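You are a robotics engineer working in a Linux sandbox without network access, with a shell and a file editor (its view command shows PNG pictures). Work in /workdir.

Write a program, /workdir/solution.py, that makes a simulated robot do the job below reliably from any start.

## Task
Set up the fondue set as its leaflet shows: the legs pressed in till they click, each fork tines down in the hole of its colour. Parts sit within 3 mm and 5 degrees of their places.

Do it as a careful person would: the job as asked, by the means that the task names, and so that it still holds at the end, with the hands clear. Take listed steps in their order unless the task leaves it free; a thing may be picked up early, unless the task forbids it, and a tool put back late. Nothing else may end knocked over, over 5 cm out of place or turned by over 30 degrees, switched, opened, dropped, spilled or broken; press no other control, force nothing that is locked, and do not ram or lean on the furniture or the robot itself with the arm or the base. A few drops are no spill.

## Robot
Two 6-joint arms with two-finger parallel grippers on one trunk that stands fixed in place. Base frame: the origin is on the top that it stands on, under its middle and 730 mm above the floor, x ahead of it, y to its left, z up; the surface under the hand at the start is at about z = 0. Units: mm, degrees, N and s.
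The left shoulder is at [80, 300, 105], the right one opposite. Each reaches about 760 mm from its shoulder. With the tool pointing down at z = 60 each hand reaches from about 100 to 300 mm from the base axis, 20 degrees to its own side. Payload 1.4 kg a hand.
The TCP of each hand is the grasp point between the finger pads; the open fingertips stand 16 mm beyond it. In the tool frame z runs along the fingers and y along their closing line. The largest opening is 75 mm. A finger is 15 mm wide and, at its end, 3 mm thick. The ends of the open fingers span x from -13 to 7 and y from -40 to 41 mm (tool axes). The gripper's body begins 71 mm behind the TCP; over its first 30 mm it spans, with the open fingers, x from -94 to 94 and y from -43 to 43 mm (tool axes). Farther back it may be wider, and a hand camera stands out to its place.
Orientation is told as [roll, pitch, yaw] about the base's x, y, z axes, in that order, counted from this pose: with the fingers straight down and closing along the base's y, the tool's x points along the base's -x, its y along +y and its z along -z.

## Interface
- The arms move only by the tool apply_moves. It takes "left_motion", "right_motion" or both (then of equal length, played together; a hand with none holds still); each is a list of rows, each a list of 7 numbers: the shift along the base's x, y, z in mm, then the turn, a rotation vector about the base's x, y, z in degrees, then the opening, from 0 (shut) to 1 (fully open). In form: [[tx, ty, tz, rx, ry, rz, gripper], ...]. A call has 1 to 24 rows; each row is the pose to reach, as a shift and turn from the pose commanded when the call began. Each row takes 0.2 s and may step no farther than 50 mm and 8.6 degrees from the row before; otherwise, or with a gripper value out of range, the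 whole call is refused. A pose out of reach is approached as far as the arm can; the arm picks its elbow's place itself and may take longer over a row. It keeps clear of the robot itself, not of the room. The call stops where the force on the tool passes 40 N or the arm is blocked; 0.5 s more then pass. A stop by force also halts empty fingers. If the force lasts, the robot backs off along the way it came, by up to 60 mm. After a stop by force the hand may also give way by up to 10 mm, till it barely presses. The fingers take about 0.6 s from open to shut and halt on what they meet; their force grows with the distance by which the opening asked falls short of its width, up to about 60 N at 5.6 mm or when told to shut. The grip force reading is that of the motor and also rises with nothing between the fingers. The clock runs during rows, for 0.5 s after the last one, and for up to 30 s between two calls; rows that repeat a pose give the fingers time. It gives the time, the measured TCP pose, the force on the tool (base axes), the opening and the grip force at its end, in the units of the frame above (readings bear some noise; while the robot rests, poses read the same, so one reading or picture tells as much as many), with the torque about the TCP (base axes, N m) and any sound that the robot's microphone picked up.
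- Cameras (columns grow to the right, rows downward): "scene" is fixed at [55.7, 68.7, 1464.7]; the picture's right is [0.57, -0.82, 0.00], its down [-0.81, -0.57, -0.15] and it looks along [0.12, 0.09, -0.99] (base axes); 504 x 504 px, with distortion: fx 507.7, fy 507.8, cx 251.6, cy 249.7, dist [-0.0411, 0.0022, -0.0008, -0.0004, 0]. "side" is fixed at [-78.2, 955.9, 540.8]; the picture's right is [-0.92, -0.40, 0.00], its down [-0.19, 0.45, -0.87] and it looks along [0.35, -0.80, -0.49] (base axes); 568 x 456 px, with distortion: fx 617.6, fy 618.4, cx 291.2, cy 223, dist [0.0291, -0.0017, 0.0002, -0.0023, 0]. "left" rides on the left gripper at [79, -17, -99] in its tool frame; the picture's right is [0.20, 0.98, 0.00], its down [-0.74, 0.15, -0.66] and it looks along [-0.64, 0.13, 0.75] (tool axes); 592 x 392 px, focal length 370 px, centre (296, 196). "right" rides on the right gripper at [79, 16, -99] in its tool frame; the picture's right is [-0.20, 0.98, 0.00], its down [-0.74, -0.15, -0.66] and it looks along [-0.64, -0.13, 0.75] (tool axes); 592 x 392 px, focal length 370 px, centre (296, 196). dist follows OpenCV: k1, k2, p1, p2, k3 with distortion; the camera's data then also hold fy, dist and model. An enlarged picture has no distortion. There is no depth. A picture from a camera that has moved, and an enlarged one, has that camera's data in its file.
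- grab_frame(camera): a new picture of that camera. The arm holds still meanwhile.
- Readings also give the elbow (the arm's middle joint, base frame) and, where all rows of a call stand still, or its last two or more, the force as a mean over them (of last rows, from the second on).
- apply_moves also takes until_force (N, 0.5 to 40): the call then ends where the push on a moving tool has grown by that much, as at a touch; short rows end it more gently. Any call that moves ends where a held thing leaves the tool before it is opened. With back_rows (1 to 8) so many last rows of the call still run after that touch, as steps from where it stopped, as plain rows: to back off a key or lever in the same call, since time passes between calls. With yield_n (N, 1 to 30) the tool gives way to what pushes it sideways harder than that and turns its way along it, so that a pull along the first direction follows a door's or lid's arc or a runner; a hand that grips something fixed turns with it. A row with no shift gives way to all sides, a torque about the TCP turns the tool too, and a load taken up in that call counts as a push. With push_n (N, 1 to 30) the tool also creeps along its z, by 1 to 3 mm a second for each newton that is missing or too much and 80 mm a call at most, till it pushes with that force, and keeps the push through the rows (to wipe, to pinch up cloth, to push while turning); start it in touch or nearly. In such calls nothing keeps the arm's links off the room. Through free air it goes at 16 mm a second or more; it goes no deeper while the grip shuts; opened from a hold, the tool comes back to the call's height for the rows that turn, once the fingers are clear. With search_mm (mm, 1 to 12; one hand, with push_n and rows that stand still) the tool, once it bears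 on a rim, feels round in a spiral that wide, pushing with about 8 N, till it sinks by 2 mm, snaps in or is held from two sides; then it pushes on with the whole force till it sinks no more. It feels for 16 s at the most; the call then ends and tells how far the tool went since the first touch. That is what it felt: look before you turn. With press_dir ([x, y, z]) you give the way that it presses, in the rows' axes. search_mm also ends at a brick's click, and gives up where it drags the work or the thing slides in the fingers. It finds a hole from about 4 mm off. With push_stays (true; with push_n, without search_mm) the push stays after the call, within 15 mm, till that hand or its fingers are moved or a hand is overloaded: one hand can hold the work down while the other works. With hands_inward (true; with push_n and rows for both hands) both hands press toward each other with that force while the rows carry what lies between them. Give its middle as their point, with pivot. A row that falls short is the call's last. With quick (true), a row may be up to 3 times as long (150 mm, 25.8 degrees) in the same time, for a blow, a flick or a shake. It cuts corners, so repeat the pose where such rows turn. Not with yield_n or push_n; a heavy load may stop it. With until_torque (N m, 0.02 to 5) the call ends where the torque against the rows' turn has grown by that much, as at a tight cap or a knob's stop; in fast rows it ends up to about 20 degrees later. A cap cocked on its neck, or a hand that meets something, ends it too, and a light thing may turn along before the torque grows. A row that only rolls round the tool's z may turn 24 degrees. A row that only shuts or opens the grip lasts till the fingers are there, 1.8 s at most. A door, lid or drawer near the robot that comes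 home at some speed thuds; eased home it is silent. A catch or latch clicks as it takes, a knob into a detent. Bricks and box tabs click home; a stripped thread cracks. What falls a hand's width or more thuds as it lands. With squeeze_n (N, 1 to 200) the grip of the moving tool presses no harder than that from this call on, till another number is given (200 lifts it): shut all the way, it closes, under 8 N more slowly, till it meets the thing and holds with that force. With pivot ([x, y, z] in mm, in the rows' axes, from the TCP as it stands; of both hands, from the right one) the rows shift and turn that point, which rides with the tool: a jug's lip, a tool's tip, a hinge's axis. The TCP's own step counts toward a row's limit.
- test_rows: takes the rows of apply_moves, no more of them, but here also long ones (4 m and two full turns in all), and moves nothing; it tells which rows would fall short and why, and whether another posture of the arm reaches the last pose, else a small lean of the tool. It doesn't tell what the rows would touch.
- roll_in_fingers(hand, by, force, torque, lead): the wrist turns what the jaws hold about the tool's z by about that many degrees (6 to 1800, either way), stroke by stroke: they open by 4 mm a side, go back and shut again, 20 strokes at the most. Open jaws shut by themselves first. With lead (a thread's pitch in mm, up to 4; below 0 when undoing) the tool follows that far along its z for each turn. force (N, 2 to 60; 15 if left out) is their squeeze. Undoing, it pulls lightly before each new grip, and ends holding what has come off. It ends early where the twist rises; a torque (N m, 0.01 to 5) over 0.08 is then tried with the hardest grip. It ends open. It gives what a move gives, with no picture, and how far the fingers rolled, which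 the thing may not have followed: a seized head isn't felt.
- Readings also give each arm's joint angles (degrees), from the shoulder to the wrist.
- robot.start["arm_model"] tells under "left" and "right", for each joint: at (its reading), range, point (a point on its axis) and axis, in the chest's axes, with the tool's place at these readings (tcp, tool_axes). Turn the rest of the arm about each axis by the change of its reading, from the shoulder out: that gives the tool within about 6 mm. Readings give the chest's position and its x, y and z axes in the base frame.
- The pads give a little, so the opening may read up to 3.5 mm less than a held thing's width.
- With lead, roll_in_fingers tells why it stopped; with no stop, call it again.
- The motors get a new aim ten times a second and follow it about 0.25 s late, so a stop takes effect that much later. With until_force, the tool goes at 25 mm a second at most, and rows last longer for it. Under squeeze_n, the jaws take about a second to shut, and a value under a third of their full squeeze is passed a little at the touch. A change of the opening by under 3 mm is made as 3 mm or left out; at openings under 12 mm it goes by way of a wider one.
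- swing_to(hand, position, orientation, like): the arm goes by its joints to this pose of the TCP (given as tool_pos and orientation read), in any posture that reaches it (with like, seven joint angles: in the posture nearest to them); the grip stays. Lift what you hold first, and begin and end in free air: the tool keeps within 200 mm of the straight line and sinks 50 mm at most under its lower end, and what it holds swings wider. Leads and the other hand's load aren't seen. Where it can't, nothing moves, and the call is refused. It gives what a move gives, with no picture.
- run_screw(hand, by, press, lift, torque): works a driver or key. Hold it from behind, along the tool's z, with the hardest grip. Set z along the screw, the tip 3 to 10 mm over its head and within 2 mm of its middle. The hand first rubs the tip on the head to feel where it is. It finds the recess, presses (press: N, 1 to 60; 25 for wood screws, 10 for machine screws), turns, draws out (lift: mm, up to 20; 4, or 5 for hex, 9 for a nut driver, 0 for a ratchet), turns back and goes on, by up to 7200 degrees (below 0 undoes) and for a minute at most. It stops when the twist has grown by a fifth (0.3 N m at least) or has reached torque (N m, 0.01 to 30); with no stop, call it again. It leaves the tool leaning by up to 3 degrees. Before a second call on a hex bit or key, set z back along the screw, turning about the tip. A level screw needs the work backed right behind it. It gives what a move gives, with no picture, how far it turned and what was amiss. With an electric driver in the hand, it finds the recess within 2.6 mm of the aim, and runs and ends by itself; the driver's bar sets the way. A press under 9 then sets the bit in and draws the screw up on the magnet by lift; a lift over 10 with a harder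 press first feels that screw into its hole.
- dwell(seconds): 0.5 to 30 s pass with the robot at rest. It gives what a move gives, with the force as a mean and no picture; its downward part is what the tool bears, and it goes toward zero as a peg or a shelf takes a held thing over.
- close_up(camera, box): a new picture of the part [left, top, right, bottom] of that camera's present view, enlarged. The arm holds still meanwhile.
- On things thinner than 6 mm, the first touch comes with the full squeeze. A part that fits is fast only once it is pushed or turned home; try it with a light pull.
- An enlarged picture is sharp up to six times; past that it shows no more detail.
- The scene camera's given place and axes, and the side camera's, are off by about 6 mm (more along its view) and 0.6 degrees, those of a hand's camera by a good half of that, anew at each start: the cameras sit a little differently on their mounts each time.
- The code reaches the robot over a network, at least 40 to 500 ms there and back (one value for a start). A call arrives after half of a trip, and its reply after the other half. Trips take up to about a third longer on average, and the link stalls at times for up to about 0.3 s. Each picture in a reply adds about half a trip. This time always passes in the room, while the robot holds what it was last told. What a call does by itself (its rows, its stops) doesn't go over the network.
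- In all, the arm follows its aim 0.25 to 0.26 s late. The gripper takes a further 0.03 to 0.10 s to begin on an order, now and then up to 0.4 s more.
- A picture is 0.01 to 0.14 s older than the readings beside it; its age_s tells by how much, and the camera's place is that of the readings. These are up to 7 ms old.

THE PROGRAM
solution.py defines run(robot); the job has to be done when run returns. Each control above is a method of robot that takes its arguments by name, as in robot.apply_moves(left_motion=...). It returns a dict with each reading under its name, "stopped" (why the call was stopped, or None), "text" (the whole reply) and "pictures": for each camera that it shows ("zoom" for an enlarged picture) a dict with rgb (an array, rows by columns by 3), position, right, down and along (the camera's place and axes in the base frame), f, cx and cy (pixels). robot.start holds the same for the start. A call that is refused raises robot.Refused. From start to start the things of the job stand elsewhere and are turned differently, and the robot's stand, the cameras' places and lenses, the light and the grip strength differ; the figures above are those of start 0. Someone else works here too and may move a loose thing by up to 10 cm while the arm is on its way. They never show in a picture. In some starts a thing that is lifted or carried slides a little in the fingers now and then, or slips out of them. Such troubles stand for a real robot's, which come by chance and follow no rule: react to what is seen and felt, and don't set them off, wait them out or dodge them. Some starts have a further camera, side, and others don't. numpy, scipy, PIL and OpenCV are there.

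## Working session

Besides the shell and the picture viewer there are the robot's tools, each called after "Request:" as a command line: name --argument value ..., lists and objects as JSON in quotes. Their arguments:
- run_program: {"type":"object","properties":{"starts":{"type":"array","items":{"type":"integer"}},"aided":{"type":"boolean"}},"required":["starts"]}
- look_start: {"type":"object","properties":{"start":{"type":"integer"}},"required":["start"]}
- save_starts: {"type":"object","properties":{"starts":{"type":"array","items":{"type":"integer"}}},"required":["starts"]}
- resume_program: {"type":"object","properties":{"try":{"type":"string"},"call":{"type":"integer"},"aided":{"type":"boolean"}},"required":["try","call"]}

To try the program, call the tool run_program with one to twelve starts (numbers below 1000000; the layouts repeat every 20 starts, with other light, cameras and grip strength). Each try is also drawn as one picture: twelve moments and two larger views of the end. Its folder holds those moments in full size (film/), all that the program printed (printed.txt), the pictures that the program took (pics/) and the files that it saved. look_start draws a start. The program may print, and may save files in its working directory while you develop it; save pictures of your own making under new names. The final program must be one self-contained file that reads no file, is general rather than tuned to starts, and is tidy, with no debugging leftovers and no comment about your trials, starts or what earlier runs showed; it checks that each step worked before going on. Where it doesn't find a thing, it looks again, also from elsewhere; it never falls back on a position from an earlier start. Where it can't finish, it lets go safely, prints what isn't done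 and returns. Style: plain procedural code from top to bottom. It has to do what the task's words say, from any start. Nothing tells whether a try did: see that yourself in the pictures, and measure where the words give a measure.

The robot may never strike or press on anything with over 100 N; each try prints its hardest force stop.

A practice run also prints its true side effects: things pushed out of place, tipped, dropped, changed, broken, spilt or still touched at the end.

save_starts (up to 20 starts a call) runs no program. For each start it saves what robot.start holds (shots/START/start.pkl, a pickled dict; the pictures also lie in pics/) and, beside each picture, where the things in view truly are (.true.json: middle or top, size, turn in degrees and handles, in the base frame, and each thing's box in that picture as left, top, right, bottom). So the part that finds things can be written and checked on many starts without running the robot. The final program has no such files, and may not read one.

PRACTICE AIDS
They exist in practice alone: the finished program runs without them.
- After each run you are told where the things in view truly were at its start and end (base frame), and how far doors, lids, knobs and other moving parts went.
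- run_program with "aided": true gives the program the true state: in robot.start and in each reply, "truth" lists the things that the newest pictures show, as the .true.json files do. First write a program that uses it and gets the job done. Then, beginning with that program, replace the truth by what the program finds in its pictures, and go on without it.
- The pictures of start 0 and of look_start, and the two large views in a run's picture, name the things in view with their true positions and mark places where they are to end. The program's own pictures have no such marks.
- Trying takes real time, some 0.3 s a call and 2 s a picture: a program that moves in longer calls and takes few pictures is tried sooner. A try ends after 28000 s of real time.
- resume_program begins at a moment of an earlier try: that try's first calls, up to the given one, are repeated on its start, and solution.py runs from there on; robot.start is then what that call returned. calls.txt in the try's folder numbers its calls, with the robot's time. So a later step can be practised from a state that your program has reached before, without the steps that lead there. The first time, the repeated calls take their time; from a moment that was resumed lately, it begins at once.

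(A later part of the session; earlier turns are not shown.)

Request:
run_program --starts '[3]' --aided true

```text
start 3: the program ran to its end; ended at 17 s after 11 calls; force stops 1, the hardest at 48 N; side effects: none; picture: runs/010_start3/film.png
truly, at the start (base frame, mm): burner cup middle [257.0, 403.0, 24.0], turned -167.0 degrees; fuel tin middle [215.0, 329.0, 25.0], turned -170.0 degrees; burner lid middle [168.0, 215.0, 25.0], turned 83.0 degrees; pot ring middle [425.0, 45.0, 16.0], turned -90.0 degrees; fondue pot middle [384.0, 548.0, 41.0], turned -127.0 degrees; fondue fork middle [261.0, 31.0, 27.0], turned -90.0 degrees; fondue fork middle [261.0, 115.0, 27.0], turned -90.0 degrees; fondue fork middle [261.0, -11.0, 27.0], turned -90.0 degrees; fondue fork middle [261.0, 73.0, 27.0], turned -90.0 degrees; stand leg middle [185.0, 580.0, 60.0], turned -90.0 degrees; stand leg middle [185.0, 530.0, 60.0], turned -90.0 degrees; stand leg middle [185.0, 480.0, 60.0], turned -90.0 degrees; fondue base middle [384.0, 290.0, 45.0], turned -90.0 degrees; grey work board middle [320.0, 290.0, 16.0], turned -90.0 degrees; teal t-shirt middle [338.0, -161.0, 32.0], its own corners (two of the hem, then the upper outer ends) [[259.0, -165.0, 1.0], [331.0, -157.0, 1.0], [387.0, -259.0, 1.0], [283.0, -84.0, 1.0]], the middle of its top edge [422.0, -183.0, 5.0], 20% lying open; fondue set leaflet middle [595.0, 290.0, 133.0], turned -90.0 degrees
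truly, at the end (base frame, mm): burner cup middle [257.0, 403.0, 24.0], turned -167.0 degrees; fuel tin middle [215.0, 329.0, 25.0], turned -170.0 degrees; burner lid middle [168.0, 215.0, 25.0], turned 83.0 degrees; pot ring middle [425.0, 45.0, 16.0], turned -90.0 degrees; fondue pot middle [384.0, 548.0, 41.0], turned -127.0 degrees; fondue fork middle [261.0, 31.0, 27.0], turned -90.0 degrees; fondue fork middle [261.0, 115.0, 27.0], turned -90.0 degrees; fondue fork middle [261.0, -11.0, 27.0], turned -90.0 degrees; fondue fork middle [261.0, 73.0, 27.0], turned -90.0 degrees; stand leg middle [185.0, 580.0, 60.0], turned -90.0 degrees; stand leg middle [185.0, 530.0, 60.0], turned -90.0 degrees; stand leg middle [185.0, 480.0, 60.0], turned -90.0 degrees; cheese safe leaflet middle [564.0, -700.0, 143.0], turned -90.0 degrees; lid middle [615.0, -280.0, 167.0], turned -90.0 degrees; glass storage jar middle [615.0, -280.0, 82.0], turned -90.0 degrees; teal t-shirt middle [338.0, -161.0, 32.0], its own corners (two of the hem, then the upper outer ends) [[259.0, -165.0, 1.0], [331.0, -157.0, 1.0], [387.0, -259.0, 1.0], [283.0, -84.0, 1.0]], the middle of its top edge [422.0, -183.0, 5.0], 20% lying open
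Traceback (most recent call last):
  File "solution.py", line 1101, in run
    _run(Spy(robot))
    ~~~~^^^^^^^^^^^^
  File "solution.py", line 1045, in run
    calibrate(job, job['arms'][1], 3); a = job['arms'][1]
    ~~~~~~~~~^^^^^^^^^^^^^^^^^^^^^^^^
  File "solution.py", line 838, in calibrate
    travel(job, arm, tools[value.argmax()])
    ~~~~~~^^^^^^^^^^^^^^^^^^^^^^^^^^^^^^^^^
  File "solution.py", line 759, in travel
    play(arm, paced(arm, route(job, arm, goal), speed))
    ~~~~^^^^^^^^^^^^^^^^^^^^^^^^^^^^^^^^^^^^^^^^^^^^^^^
  File "solution.py", line 227, in play
    raise Failed('the arm was stopped on its way')
<run_path>.Failed: the arm was stopped on its way
```

```bash
cd /workdir; grep -v " play \| route " runs/010_start3/notes.txt | cut -c1-200 | head -90
```

```text
[11] Traceback (most recent call last):
  File "solution.py", line 1101, in run
    _run(Spy(robot))
    ~~~~^^^^^^^^^^^^
  File "solution.py", line 1045, in run
    calibrate(job, job['arms'][1], 3); a = job['arms'][1]
    ~~~~~~~~~^^^^^^^^^^^^^^^^^^^^^^^^
  File "solution.py", line 838, in calibrate
    travel(job, arm, tools[value.argmax()])
    ~~~~~~^^^^^^^^^^^^^^^^^^^^^^^^^^^^^^^^^
  File "solution.py", line 759, in travel
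    play(arm, paced(arm, route(job, arm, goal), speed))
    ~~~~^^^^^^^^^^^^^^^^^^^^^^^^^^^^^^^^^^^^^^^^^^^^^^^
  File "solution.py", line 227, in play
    raise Failed('the arm was stopped on its way')
<run_path>.Failed: the arm was stopped on its way
```

```bash
cd /workdir; ls; wc -l src/*.py e2.py; cat src/a_core.py
```

```text
__pycache__
ba1.pkl
ba1.py
cal1.pkl
cal1.py
cal2.py
cal3.py
dims.py
dims1.py
e1.py
e2.py
fk_search.py
geo.py
kin.py
lay.py
lg.py
mk.sh
mont.py
p1.py
p2.py
pics
probe_lib.py
rl.py
runs
shots
show.py
solution.py
src
start0
t1.py
t2.py
t3.py
v
  266 src/a_core.py
  209 src/b_vision.py
  130 src/c_parts.py
  165 src/d_plan.py
  148 src/e_look.py
  103 src/g_steps.py
   41 src/z_dev.py
   45 e2.py
 1107 total
import cv2
import numpy as np
from scipy.ndimage import map_coordinates
from scipy.optimize import least_squares
from scipy.spatial.transform import Rotation

# ------------------------------------------------------------------ geometry

DOWN = np.diag([-1.0, 1.0, -1.0, 1.0])
UP = np.array([0.0, 0.0, 1.0])


class Failed(Exception):
    """A step did not work; the message says why."""


def frame(place=(0, 0, 0), turn=(0, 0, 0)):
    """Pose(s) from a place and a rotation vector in degrees."""
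    place, turn = np.broadcast_arrays(np.asarray(place, float), np.asarray(turn, float))
    pose = np.tile(np.eye(4), place.shape[:-1] + (1, 1))
    pose[..., :3, :3] = Rotation.from_rotvec(turn.reshape(-1, 3) * np.pi / 180).as_matrix().reshape(turn.shape + (3,))
    pose[..., :3, 3] = place
    return pose


def about(axis, degrees):
    """Rotation(s) about the x, y or z axis."""
    return frame(turn=np.multiply.outer(degrees, np.eye(3)['xyz'.index(axis)]))


def tilt(yaw, pitch=0, roll=0):
    """The tool pointing down, leant forward by `pitch` and turned by `yaw`."""
    return about('z', yaw) @ about('y', -np.asarray(pitch)) @ about('x', roll) @ DOWN


def nudge(six):
    return frame(six[..., :3], six[..., 3:])


def six_of(pose):
    turn = Rotation.from_matrix(pose[..., :3, :3]).as_rotvec(degrees=True)
    return np.concatenate([pose[..., :3, 3], turn], -1)


def inverse(pose):
    return np.linalg.inv(pose)


def carry(pose, points):
    """Points moved by a pose, or by each of several poses."""
    return np.asarray(points, float) @ np.swapaxes(pose[..., :3, :3], -1, -2) + pose[..., None, :3, 3]


def raised(pose, height):
    return frame([0, 0, height]) @ pose


def length(vectors):
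    return np.linalg.norm(vectors, axis=-1)


def unit(vectors):
    return vectors / (length(vectors)[..., None] + 1e-12)


def heading(vector):
    return np.degrees(np.arctan2(vector[1], vector[0]))


def angle(a, b):
    return np.degrees(np.arccos(np.clip((unit(a) * unit(b)).sum(-1), -1, 1)))


def swung(pose, axis, direction):
    """The pose turned the shortest way, about its origin, till one of its axes has that direction."""
    turn = unit(np.cross(pose[:3, axis], direction)) * angle(pose[:3, axis], direction)
    return frame(pose[:3, 3], turn) @ frame(-pose[:3, 3]) @ pose


def circle(radius, z=0.0, count=16):
    a = np.linspace(0, 2 * np.pi, count, endpoint=False)
    return np.stack([radius * np.cos(a), radius * np.sin(a), np.full(count, float(z))], 1)


def grid(*axes):
    return np.stack(np.meshgrid(*axes, indexing='ij'), -1).reshape(-1, len(axes)).astype(float)


# ------------------------------------------------------------------ the arm's model

JOINTS = [0, 1, 3, 4, 5, 6]
# What is calibrated, with its expected size: joint zeros, the arm's mount, the camera's mount.
FIT_SPREAD = np.array([2, 1, 1, 4, 4, 4, 12, 12, 8, 0.6, 0.6, 0.01, 3, 3, 5, 0.3, 0.3, 0.3])


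def read_tool(reply, hand):
    turn = Rotation.from_euler('xyz', reply[hand + '_orientation'], degrees=True).as_rotvec(degrees=True)
    return frame(reply[hand + '_tool_pos'], turn) @ DOWN


def read_camera(picture):
    axes = np.array([picture['right'], picture['down'], picture['along']]).T
    return frame(picture['position'], Rotation.from_matrix(axes).as_rotvec(degrees=True))


def describe_arm(robot, hand):
    """Link lengths, limits and present state of one arm."""
    model = robot.start['arm_model'][hand]
    chest = np.array(robot.start['chest position'])
    points, axes = np.array(model['point'])[JOINTS] + chest, np.array(model['axis'])[JOINTS]
    angles = np.array(model['at'])[JOINTS]
    wrist = points[5] + axes[5] * (axes[5] @ (points[4] - points[5]))
    forearm = points[3] - points[2]
    tool = read_tool(robot.start, hand)
    camera = inverse(tool) @ read_camera(robot.start['pictures'][hand])
    camera[:3, 3] = [79, 16.4 * np.sign(camera[1, 3]), -100.3]
    return {
        'robot': robot, 'hand': hand, 'sign': np.sign(axes[0, 2]),
        'foot': np.array([*points[0, :2], 0]), 'shoulder': (length((points[1] - points[0])[:2]), points[1, 2]),
        'links': (length(points[2] - points[1]), length(forearm), length(wrist - points[3])),
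        'crank': angle(forearm, UP) - angles[1] - angles[2],
        'wrist': np.array(model['tool_axes']) @ (wrist - chest - model['tcp']),
        'limits': np.array(model['range'])[JOINTS],
        'camera': camera, 'fit': np.zeros(len(FIT_SPREAD)), 'sights': [],
        'command': tool, 'reading': tool, 'reply': robot.start, 'opening': 75.0, 'holds': None, 'held': None,
        'clicked': False}


def link_points(arm, q):
    """Shoulder, elbow and the two wrist joints for joint angles q."""
    azimuth = np.radians(arm['sign'] * q[..., 0])
    slopes = np.radians([q[..., 1], q[..., 1] + q[..., 2] + arm['crank'], q[..., 1:4].sum(-1)])
    radius, z = (np.full(azimuth.shape, v) for v in arm['shoulder'])
    points = []
    for link, slope in zip((0, *arm['links']), (0, *slopes)):
        radius, z = radius + link * np.sin(slope), z + link * np.cos(slope)
        points.append(arm['foot'] + np.stack([radius * np.cos(azimuth), radius * np.sin(azimuth), z], -1))
    return np.stack(points, -2)


def forward(arm, q):
    sign = arm['sign']
    return (frame(link_points(arm, q)[..., 3, :]) @ about('z', sign * q[..., 0]) @ about('y', q[..., 1:4].sum(-1) - 180)
            @ about('x', sign * (90 - q[..., 4])) @ about('z', -sign * q[..., 5]) @ DOWN @ frame(-arm['wrist']))


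def backward(arm, tool):
    """Joint angles for tool pose(s); the elbow's angle is far out of range where it can't reach."""
    upper, fore, short = arm['links']
    wrist = carry(tool, [arm['wrist']])[..., 0, :] - arm['foot']
    azimuth = np.degrees(np.arctan2(wrist[..., 1], wrist[..., 0]))
    rest = (about('z', -azimuth) @ tool @ DOWN)[..., :3, :3]
    pitch = np.arctan2(rest[..., 0, 2], rest[..., 2, 2])
    swing = np.degrees(np.arcsin(np.clip(rest[..., 1, 2], -1, 1)))
    roll = np.degrees(np.arctan2(rest[..., 1, 0], rest[..., 1, 1]))
    out = length(wrist[..., :2]) + short * np.sin(pitch) - arm['shoulder'][0]
    high = wrist[..., 2] + short * np.cos(pitch) - arm['shoulder'][1]
    cosine = (out ** 2 + high ** 2 - upper ** 2 - fore ** 2) / (2 * upper * fore)
    bend = np.arccos(np.clip(cosine, -1, 1))
    lean = np.degrees(np.arctan2(out, high) - np.arctan2(fore * np.sin(bend), upper + fore * np.cos(bend)))
    elbow = np.where(cosine > 0.985, -90.0, np.degrees(bend) - arm['crank'])
    sign = arm['sign']
    return np.stack([sign * azimuth, lean, elbow, np.degrees(pitch) + 180 - lean - elbow,
                     90 + sign * swing, -sign * roll], -1)


def mount(arm, fit):
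    return frame(arm['foot']) @ nudge(fit[6:12]) @ frame(-arm['foot'])


def true_tool(arm, q, fit=None):
    """Where the tool truly is when the motors read q."""
    fit = arm['fit'] if fit is None else fit
    return mount(arm, fit) @ forward(arm, q + fit[:6])


def hand_camera(arm, fit=None):
    """The hand camera's true pose in the tool's frame."""
    return arm['camera'] @ nudge((arm['fit'] if fit is None else fit)[12:])


def motor_angles(arm, tool):
    return backward(arm, inverse(mount(arm, arm['fit'])) @ tool) - arm['fit'][:6]


def joint_room(arm, q):
    """Degrees left to the nearest joint limit."""
    return np.minimum(q - arm['limits'][:, 0], arm['limits'][:, 1] - q).min(-1)


def angles_now(arm):
    return backward(arm, arm['reading'])


def tool_now(arm):
    return true_tool(arm, angles_now(arm))


def width_now(arm):
    return arm['reply'][arm['hand'] + '_width']


def tool_aim(arm):
    return true_tool(arm, backward(arm, arm['command']))


# ------------------------------------------------------------------ moving

def play(arm, angles):
    """Send the arm through these motor angles, one a row."""
    hand, poses = arm['hand'], forward(arm, np.array(angles))
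    for first in range(0, len(poses), 24):
        part = poses[first:first + 24]
        turns = six_of(part @ inverse(arm['command']))[:, 3:]
        rows = np.c_[part[:, :3, 3] - arm['command'][:3, 3], turns, np.full(len(part), arm['opening'] / 75)]
        reply = arm['robot'].apply_moves(**{hand + '_motion': rows.tolist()})
        arm.update(reply=reply, reading=read_tool(reply, hand), command=part[-1])
        note('play', hand, len(part), reply['clock'], 'at', tool_now(arm)[:3, 3], 'lag', arm['reading'][:3, 3] - part[-1][:3, 3], 'F', reply[hand + '_contact_force'], 'w', reply[hand + '_width'], reply[hand + '_grasp_force'], extra(reply))  # dbg
        arm['clicked'] |= any(word in str(reply.get('heard')) for word in ('snap', 'click'))
        stopped = reply['stopped'] or 'out of reach' in reply['text']
        if stopped:
            arm['command'] = arm['reading']
        if arm['holds'] and arm['opening'] == 0 and width_now(arm) < PARTS[arm['holds']]['width'] * 0.4:
            name, arm['holds'] = arm['holds'], None
            raise Failed(f'the {name} slipped out of the fingers')
        if stopped:
            raise Failed('the arm was stopped on its way')


def paced(arm, dense, speed):
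    """Rows along a dense list of motor angles: about `speed` mm a row at most, easing in and out."""
    poses = forward(arm, dense)
    steps = six_of(inverse(poses[:-1]) @ poses[1:])
    joint_steps = np.abs(np.diff(dense, axis=0)).max(1)
    cost = np.max([length(steps[:, :3]) / speed, length(steps[:, 3:]) / 6.5, joint_steps / 9], 0)
    cost = np.r_[0, np.cumsum(cost + 1e-9)]
    count = int(cost[-1] * 1.15) + 2
    rate = np.minimum(np.minimum(np.arange(1, count + 1), np.arange(count, 0, -1)) / 2, 1)
    marks = np.cumsum(rate) / rate.sum() * cost[-1]
    return np.stack([np.interp(marks, cost, joint) for joint in dense.T], 1)


def straight(start, end, count=24):
    """Poses along a straight line."""
    share = np.linspace(0, 1, count)[:, None]
    return start @ nudge(share * six_of(inverse(start) @ end))


def glide(arm, tool, speed):
    """Move the tool along a straight line."""
    dense = motor_angles(arm, straight(tool_aim(arm), tool))
    if joint_room(arm, dense[1:]).min() < min(0.3, joint_room(arm, dense[0]) - 0.1):
        raise Failed('a straight move is out of reach')
    play(arm, paced(arm, dense, speed))


def rebase(arm):
    """In free air: count most of the gap between command and reading as lasting, so that the next move makes up for it."""
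    gap = six_of(inverse(arm['command']) @ arm['reading'])
    arm['command'] = arm['command'] @ nudge(gap * (1 - 0.4 / max(length(gap[:3]), 1)))


def set_opening(arm, opening):
    arm['opening'] = float(opening)
    play(arm, [backward(arm, arm['command'])] * 2)
    return width_now(arm)
```

```bash
cd /workdir; cat src/b_vision.py src/c_parts.py
```

```text
# ------------------------------------------------------------------ pictures

def make_view(picture, pose, fingers=()):
    """A picture with its camera's true pose; `fingers` are convex sets of points that hide a part of it."""
    view = {'rgb': cv2.GaussianBlur(picture['rgb'].astype(np.float32), (0, 0), 0.7), 'pose': pose, 'slopes': {},
            'f': np.array([picture['f'], picture.get('fy', picture['f'])]), 'solids': [],
            'centre': np.array([picture['cx'], picture['cy']]), 'dist': picture.get('dist'),
            'clear': np.zeros(picture['rgb'].shape[:2], np.uint8)}
    view['clear'][3:-3, 3:-3] = 1
    for points in fingers:
        local = carry(inverse(pose), points)
        pixels = np.clip(to_pixels(view, local[local[:, 2] > 5]), -20000, 20000)
        cv2.fillConvexPoly(view['clear'], cv2.convexHull(pixels.astype(np.int32)), 0)
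    return view


def to_pixels(view, local):
    flat = local[..., :2] / np.maximum(local[..., 2:], 1)
    if view['dist'] is not None:
        k1, k2, p1, p2, k3 = view['dist']
        x, y, r2 = flat[..., 0], flat[..., 1], np.minimum((flat ** 2).sum(-1), 2)
        flat = flat * (1 + k1 * r2 + k2 * r2 ** 2 + k3 * r2 ** 3)[..., None] + np.stack(
            [2 * p1 * x * y + p2 * (r2 + 2 * x * x), p1 * (r2 + 2 * y * y) + 2 * p2 * x * y], -1)
    return view['centre'] + view['f'] * flat


def project(view, points, pose=np.eye(4)):
    return to_pixels(view, carry(inverse(view['pose']) @ pose, points))


def pick_pixels(image, pixels):
    x = np.clip(np.rint(pixels[..., 0]), 0, image.shape[1] - 1).astype(int)
    y = np.clip(np.rint(pixels[..., 1]), 0, image.shape[0] - 1).astype(int)
    return image[y, x]


def pixels_per_mm(view, place):
    return view['f'][0] / max(length(place - view['pose'][:3, 3]), 1)


# An outline is a table with a row for each edge point: place, tangent, outward direction, and the
# colour by which its inside exceeds its outside (ANY: just some change of colour).
ANY, LIGHT, DARK = np.zeros(3), np.ones(3) / 3 ** 0.5, -np.ones(3) / 3 ** 0.5
BLUE, GREEN, YELLOW, RED = unit(np.array([[-1, -0.2, 0.7], [-1, 0.3, -0.3], [0.4, 0.3, -1], [0.3, -1, -0.7]]))


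def round_edge(radius, z, tint, count=40, at=(0, 0), inward=False):
    out = circle(1, 0, count)
    return np.c_[out * radius + [*at, z], np.cross(UP, out), -out if inward else out, np.tile(tint, (count, 1))]


def straight_edge(a, b, out, tint, count=12):
    a, b = np.array(a, float), np.array(b, float)
    return np.c_[np.linspace(a, b, count), np.tile([*unit(b - a), *out, *tint], (count, 1))]


def half(edge, eye, near):
    """The part of a round edge that faces the eye, or that faces away."""
    facing = (edge[:, 6:9] * unit((eye - edge[:, :3]) * [1, 1, 0])).sum(1)
    return edge[facing > 0.1] if near else edge[facing < -0.1]


def flanks(radius, low, high, eye, tint, count=8):
    """The two sides of an upright cylinder as the eye sees them."""
    if length(eye[:2]) < radius * 1.5:
        return np.zeros((0, 12))
    spread = np.degrees(np.arccos(radius / length(eye[:2])))
    outs = about('z', heading(eye) + np.array([spread, -spread]))[:, :3, 0]
    return np.vstack([straight_edge(out * radius + UP * low, out * radius + UP * high, out, tint, count) for out in outs])


def in_sight(solids, eyes, points, slack=-0.8):
    """Whether nothing solid lies between the points and the eyes."""
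    rays = eyes - points
    steps = np.minimum(np.cumsum(np.linspace(1.5, 6, 70)), length(rays)[..., None] - 25)
    return gaps_to(solids, points[..., None, :] + unit(rays)[..., None, :] * steps[..., None], 10.0).min(-1) > slack


def visible_edges(view, thing, pose):
    eye = view['pose'][:3, 3]
    edges = thing['shape'](carry(inverse(pose), [eye])[0])
    return edges[in_sight(view['solids'] + put_at(pose, thing['solids']), eye, carry(pose, edges[:, :3]))]


def drawn(view, edges, poses):
    """An outline's pixels, tangents and outward normals in a view."""
    pixels = project(view, edges[:, :3], poses)
    along, out = (project(view, edges[:, :3] + 0.1 * edges[:, k:k + 3], poses) - pixels for k in (3, 6))
    along = unit(along)
    normals = along[..., ::-1] * [1, -1]
    return pixels, along, normals * np.where((normals * out).sum(-1) < 0, -1, 1)[..., None]


def best_match(view, edges, poses, step):
    """How well an outline matches the picture's edges (0 to 1) at each of some poses about `step` mm apart."""
    blur = max(round(1.2 * step * pixels_per_mm(view, poses[:, :3, 3].mean(0))) / 2, 0.5)
    if blur not in view['slopes']:
        soft = cv2.GaussianBlur(np.log(view['rgb'] + 25), (0, 0), blur)
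        slopes = -np.stack(np.gradient(soft, axis=(1, 0)), -1) * (blur + 0.7)
        view['slopes'][blur] = slopes / (np.sqrt((slopes ** 2).sum((2, 3), keepdims=True)) + 0.035)
    plain, scores = length(edges[:, 9:]) == 0, []
    for part in np.array_split(poses, len(poses) // 1000 + 1):
        pixels, along, normals = drawn(view, edges, part)
        slopes = pick_pixels(view['slopes'][blur], pixels)
        across, lengthwise = (slopes[..., 0] * v[..., :1] + slopes[..., 1] * v[..., 1:] for v in (normals, along))
        fits = np.where(plain, length(across), (across * edges[:, 9:]).sum(-1) * 1.2) - length(lengthwise)
        seen = pick_pixels(view['clear'], pixels)
        scores.append(((np.maximum(fits, -0.2) * seen).sum(1), seen.sum(1)))
    sums, counts = np.concatenate(scores, 1)
    return sums / np.maximum(counts, max(0.8 * np.percentile(counts, 75), 20))


def search_pose(views, thing, guess, spread, axes):
    """The best matching pose within `spread` (mm and degrees in `axes`) of a guess, found from coarse to fine."""
    random, spread, rest = np.random.default_rng(0), np.array(spread, float), inverse(axes) @ guess
    step = max(spread[:3].max() / 5, 1.2)
    sixes = random.uniform(-1, 1, (2500, 6)) * spread
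    sixes[0], pose = 0, guess
    for share in (0.3, 0.18, 0.1, 0.05, 0):
        poses = axes @ nudge(sixes) @ rest
        scores = np.mean([best_match(view, visible_edges(view, thing, pose), poses, step) for view in views], 0)
        best, pose = sixes[np.argsort(-scores)[:25]], poses[scores.argmax()]
        sixes = np.clip(np.tile(best, (24, 1)) + random.normal(0, share, (600, 6)) * spread, -spread, spread)
        sixes[:25], step = best, max(step * 0.65, 0.7)
    return pose, scores.max()


def nearest_edges(view, edges, pixels, normals, reach):
    """For each outline point the offset to the best edge along its normal, and whether there is one."""
    steps = np.arange(-reach - 1.5, reach + 1.51, 0.5)
    spots = pixels[:, None] + normals[:, None] * steps[:, None]
    colours = np.stack([map_coordinates(view['rgb'][..., c], [spots[..., 1], spots[..., 0]], order=1, mode='nearest')
                        for c in range(3)], -1)
    change, tints = colours[:, :-2] - colours[:, 2:], edges[:, None, 9:]
    strength = np.where(length(tints) == 0, length(change), (change * tints).sum(-1))
    before, here, after, steps = strength[:, :-2], strength[:, 1:-1], strength[:, 2:], steps[2:-2]
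    peaks = (here >= before) & (here > after) & (here > 4)
    best = np.argmax(peaks * np.sqrt(np.abs(here)) * np.exp(-(steps / reach) ** 2), 1)
    before, here, after, found = (v[np.arange(len(edges)), best] for v in (before, here, after, peaks))
    return steps[best] + 0.25 * np.clip((before - after) / (before - 2 * here + after - 1e-9), -1, 1), found


def fit_outline(views, thing, guess, spread, reach=3.0, axes=None, start=None):
    """Fit a thing's outline to the edges in some views.

    `spread` is how far the pose may be from `guess` (mm and degrees in `axes`, else in its own), `reach`
    how far off the outline may be at `start` (mm). Returns the pose, the share of visible points that
    lie on an edge, and how well the pictures fix each of the six numbers, as an information matrix."""
    spread, axes = np.maximum(np.array(spread, float), 1e-3), guess if axes is None else axes
    rest = inverse(axes) @ guess
    six = np.zeros(6) if start is None else six_of(inverse(axes) @ start @ inverse(rest))
    trials = np.vstack([np.zeros(6), np.eye(6) * 0.02])
    outlines = [visible_edges(view, thing, axes @ nudge(six) @ rest) for view in views]
    for share in (1, 0.7, 0.5, 0.35, 0.25, 0.18, 0.1):
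        rows, gaps, scales, visible, pose = [], [], [], 0, axes @ nudge(six) @ rest
        for view, edges in zip(views, outlines):
            pixels, _, normals = drawn(view, edges, pose)
            seen = pick_pixels(view['clear'], pixels) > 0
            edges, pixels, normals, visible = edges[seen], pixels[seen], normals[seen], visible + seen.sum()
            scale = pixels_per_mm(view, pose[:3, 3])
            span = round(max(reach * share * scale, 1.5) * 2) / 2
            offsets, found = nearest_edges(view, edges, pixels, normals, span)
            moved = project(view, edges[found, :3], axes @ nudge(six + trials) @ rest)
            rows.append(((moved[1:] - moved[0]) * normals[found]).sum(-1).T / 0.02)
            gaps.append(offsets[found])
            scales.append(np.full(found.sum(), max(span / 4, 0.12 * scale)))
        scales = np.concatenate(scales)
        rows, gaps, step = np.vstack(rows) / scales[:, None], np.concatenate(gaps) / scales, np.zeros(6)
        for width in (3, 2, 1.5, 1, 1, 1):
            weights = 0.3 / (1 + ((gaps - rows @ step) / width) ** 2) ** 2
            information = rows.T @ (rows * weights[:, None])
            step = np.linalg.solve(information + np.diag(spread ** -2), rows.T @ (weights * gaps) - six / spread ** 2)
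        six = six + step
    quality = (np.abs(gaps - rows @ step) < 1.7).sum() / max(visible, 25)
    pose = axes @ nudge(six) @ rest
    mark('fit', [(v.get('id'), drawn(v, e, pose)[0], pick_pixels(v['clear'], drawn(v, e, pose)[0]), drawn(v, e, guess)[0], thing['shape'].__name__, quality, v['pose'], pose) for v, e in zip(views, outlines)])  # dbg
    return pose, quality, information


def take_picture(robot, camera, box=None):
    if box is None:
        return robot.grab_frame(camera=camera)['pictures'][camera]
    return robot.close_up(camera=camera, box=[int(v) for v in box])['pictures']['zoom']


def zoom_box(robot, camera, pose, points):
    """The part of a camera's picture that holds these points, or None if that is nearly all of it."""
    picture = robot.start['pictures'][camera]
    size = np.array(picture['rgb'].shape[1::-1])
    pixels = np.clip(project(make_view(picture, pose), points), 0, size)
    share = max((np.ptp(pixels, axis=0) / size).max(), 1 / 6)
    if share > 0.85:
        return None
    corner = np.clip((pixels.min(0) + pixels.max(0) - share * size) / 2, 0, size * (1 - share))
    return [*corner, *(corner + share * size)]


def hand_view(arm, points=None):
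    """A picture from the hand's camera, enlarged round `points` if they are given."""
    robot, hand = arm['robot'], arm['hand']
    box = None if points is None else zoom_box(robot, hand, tool_now(arm) @ hand_camera(arm), points)
    picture = take_picture(robot, hand, box)
    arm['reading'] = read_camera(picture) @ inverse(arm['camera'])
    tool = tool_now(arm)
    view = make_view(picture, tool @ hand_camera(arm), [carry(tool, part) for part in hand_hulls(width_now(arm))])
    view['id'] = DEV['n']  # dbg
    return dict(view, hand=hand, tool=tool, angles=angles_now(arm))


# ------------------------------------------------------------------ the set's parts
# Each part's frame has its origin in the middle of its foot and z up, as it stands in the finished set.
# The base's frame has its origin on the table, under the middle of the burner's seat.

BOARD_TOP = 10.0
SOCKETS = circle(58, 41.3, 3)
HOLES = {'red': 54, 'yellow': 18, 'green': -18, 'blue': -54}
HOLE_ROW, BLOCK_TOP = -117.0, 80.0
TINTS = {'red': RED, 'yellow': YELLOW, 'green': GREEN, 'blue': BLUE}
FINGERTIP = np.array([1.5, 0, 16])


def solid(low, high, radius=0.0, half=(0, 0), at=(0, 0), hollow=-1e4, lean=0):
    """An upright cylinder, tube or box."""
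    return frame([*at, 0], [0, lean, 0]), np.array(half, float), radius, hollow, low, high


def base_shape(eye):
    return np.vstack([round_edge(31.67, 34.4, LIGHT, 50)] + [round_edge(12.63, 41.3, LIGHT, 24, s[:2]) for s in SOCKETS]
                     + [round_edge(12.33, BLOCK_TOP, TINTS[c], 24, (x, HOLE_ROW)) for c, x in HOLES.items()])


def can_shape(radius, low, high, eye, tint):
    """The silhouette of an upright cylinder seen from above."""
    top = round_edge(radius, high, tint)
    if length(eye[:2]) < radius * 1.5:
        return top
    return np.vstack([half(top, eye, False), half(round_edge(radius, low, tint), eye, True),
                      flanks(radius, low + 2, high - 2, eye, tint, 4)])


def cup_shape(eye):
    return np.vstack([can_shape(26, 1.4, 28, eye, ANY), half(round_edge(26, 27.8, LIGHT), eye, True),
                      round_edge(23.6, 27.8, LIGHT, inward=True)])


def tin_shape(eye):
    return np.vstack([can_shape(21.2, 1.4, 29.6, eye, ANY), round_edge(18.4, 30, BLUE)])


def lid_shape(eye):
    dots = [round_edge(3.4, 16.8, LIGHT, 8, spot[:2]) for spot in circle(20, 0, 8)]
    return np.vstack([can_shape(29.6, 0.8, 15.6, eye, ANY), round_edge(8.05, 28.3, LIGHT, 16), *dots])


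def leg_shape(eye):
    pin = np.vstack([flanks(3.5, 85, 91, eye, DARK, 3), half(round_edge(3.2, 92.5, DARK, 12), eye, False)])
    return np.vstack([flanks(8, 3, 79, eye, DARK, 20), half(round_edge(7.7, 0.5, DARK, 20), eye, True),
                      half(round_edge(8, 81.5, DARK, 20), eye, False), pin])


def ring_shape(eye):
    return np.vstack([round_edge(54.1, 12, ANY, 60), round_edge(43.85, 12, ANY, 60), half(round_edge(54.1, 0, ANY, 40), eye, True)])


def pot_shape(eye):
    rim = round_edge(59.8, 62.3, RED, 80)
    handles = [straight_edge([x * 15, y * 63, 55], [x * 15, y * 75, 55], [x, 0, 0], RED, 5) for x in (-1, 1) for y in (-1, 1)]
    handles += [straight_edge([-11, y * 78.4, 55], [11, y * 78.4, 55], [0, y, 0], RED, 7) for y in (-1, 1)]
    return np.vstack([round_edge(55.1, 62.5, RED, 80, inward=True), half(rim[np.abs(rim[:, 0]) > 20], eye, False), *handles])


def fork_shape_of(colour):
    def fork_shape(eye):
        corners = grid([-5, 5], [-6.5, 6.5], [0])
        sight = unit(eye * [1, 1, 0])
        across = np.cross(UP, sight)
        rows = []
        for side in (-1, 1):
            corner = corners[np.argmax(corners @ across * side)]
            rows += [straight_edge(corner + UP * 116, corner + UP * 175, across * side, TINTS[colour], 14),
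                     straight_edge(across * side * 1.5 + UP * 25, across * side * 1.5 + UP * 108, across * side, ANY, 12)]
        for z, out in ((113, -UP), (178, UP)):
            middle = UP * z + sight * 5 * np.sign((z - eye[2]) * out[2])
            rows.append(straight_edge(middle - across * 4, middle + across * 4, out, TINTS[colour], 5))
        return np.vstack(rows)
    return fork_shape


def grasps(tip, pitches, yaws=(0,), cost=0.0):
    """Tool poses in a part's frame with the fingertips at `tip`, turned about its axis, each with a cost."""
    return [(about('z', yaw) @ frame(tip) @ tilt(0, pitch) @ frame(-FINGERTIP), cost + abs(pitch - pitches[0]) / 100)
            for yaw in yaws for pitch in pitches]


ROUND, TWO_WAYS = about('z', np.arange(0, 360, 10)), about('z', [0, 180])
LEANS = (5, 10, 15, 20, 25, 30, 0, -5, -10, -15, -20)
# width: across the grip; opening: to get round it; rise: straight up from where it lies; entry: straight down into its place;
# middle: the height on its axis about which it is looked for.
KINDS = {
    'cup': dict(shape=cup_shape, solids=[solid(0, 28, 26, hollow=23.5)], spins=ROUND, grasps=grasps([0, 0, 11], LEANS),
                width=52, opening=70, rise=45, entry=8, middle=24),
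    'tin': dict(shape=tin_shape, solids=[solid(0, 30, 21.2)], spins=ROUND, grasps=grasps([0, 0, 21], LEANS),
                width=43, opening=60, rise=45, entry=25, middle=26),
    'lid': dict(shape=lid_shape, solids=[solid(0, 16, 29.6), solid(15, 29, 8)], spins=ROUND,
                grasps=grasps([0, 0, 19], LEANS), width=16, opening=34, rise=45, entry=14, middle=15),
    'leg': dict(shape=leg_shape, solids=[solid(0, 81.5, 8), solid(81, 94, 3.3)], spins=ROUND,
                grasps=grasps([0, 0, 58], LEANS), width=16, opening=34, rise=55, entry=14, middle=55),
    'ring': dict(shape=ring_shape, solids=[solid(0, 12, 54, hollow=43)], spins=ROUND,
                 grasps=sum((grasps([0, y, 2 + pitch / 12], [pitch], cost=pitch / 150) for y in (-48, 48)
                             for pitch in range(10, 55, 5)), []), width=12, opening=30, rise=45, entry=14, middle=12),
    'pot': dict(shape=pot_shape, spins=TWO_WAYS,
                solids=[solid(8, 62, 59, hollow=54.5), solid(0, 10, 40), solid(7, 14, 55),
                        *(solid(47, 55, half=(15, 10), at=(0, y)) for y in (-68, 68))],
                grasps=sum((grasps([0, y, 38], (15, 20, 25, 30, 35, 10, 5, 0), (-90, -70, -55, -45, -35, 35, 45, 55, 70, 90))
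                            for y in (-56, 56)), []), width=6, opening=26, rise=50, entry=12, middle=60)}
for _colour in HOLES:
    KINDS[_colour + ' fork'] = dict(
        shape=fork_shape_of(_colour), solids=[solid(0, 113, 1.5), solid(113, 178, half=(4.6, 6.1))], spins=TWO_WAYS,
        grasps=(grasps([7, 0, 140], (65, 70, 60, 55, 50, 75, 90)) + grasps([-7, 0, 144], (-90, -100, -110, -80), cost=0.2)
                + grasps([0.5, 0, 140], (65, 70, 60, 55, 75), cost=0.1) + grasps([-2, 0, 144], (-90, -100, -110), cost=0.2)),
        width=13, opening=28, rise=45, entry=49, middle=140)

# The leaflet's steps in order: the part's kind and its place in the base's frame.
STEPS = {'cup': ('cup', [0, 0, 27.7]), 'tin': ('tin', [0, 0, 31.7]), 'lid': ('lid', [0, 0, 48.7]),
         **{f'leg {k + 1}': ('leg', [*SOCKETS[k, :2], 28]) for k in range(3)},
         'ring': ('ring', [0, 0, 110]), 'pot': ('pot', [0, 0, 115]),
         **{f'{colour} fork': (f'{colour} fork', [x, HOLE_ROW, 32]) for colour, x in HOLES.items()}}
PARTS = {name: dict(KINDS[kind], kind=kind.split()[-1], goal=frame(place)) for name, (kind, place) in STEPS.items()}

BASE = dict(shape=base_shape, solids=[solid(0, 27, half=(80, 115), at=(4, -25)), solid(0, 34.4, 31.7),
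                                      solid(0, BLOCK_TOP, half=(72, 16), at=(0, HOLE_ROW)),
                                      *(solid(0, 41.3, 12.7, at=s[:2]) for s in SOCKETS)])
BOARD_MIDDLE, BOARD_HALF = np.array([-60, -25]), np.array([163, 330])
# Round the base: its work board, the leaflet that leans behind it, and room for other things beside and behind them.
SURROUNDINGS = [solid(-50, BOARD_TOP, half=BOARD_HALF, at=BOARD_MIDDLE),
                solid(-20, 345, half=(40, 235), at=(165, -35), lean=36), solid(0, 190, half=(150, 900), at=(320, 0)),
                solid(0, 115, half=(250, 200), at=(0, 565)), solid(0, 115, half=(250, 200), at=(0, -600))]
```

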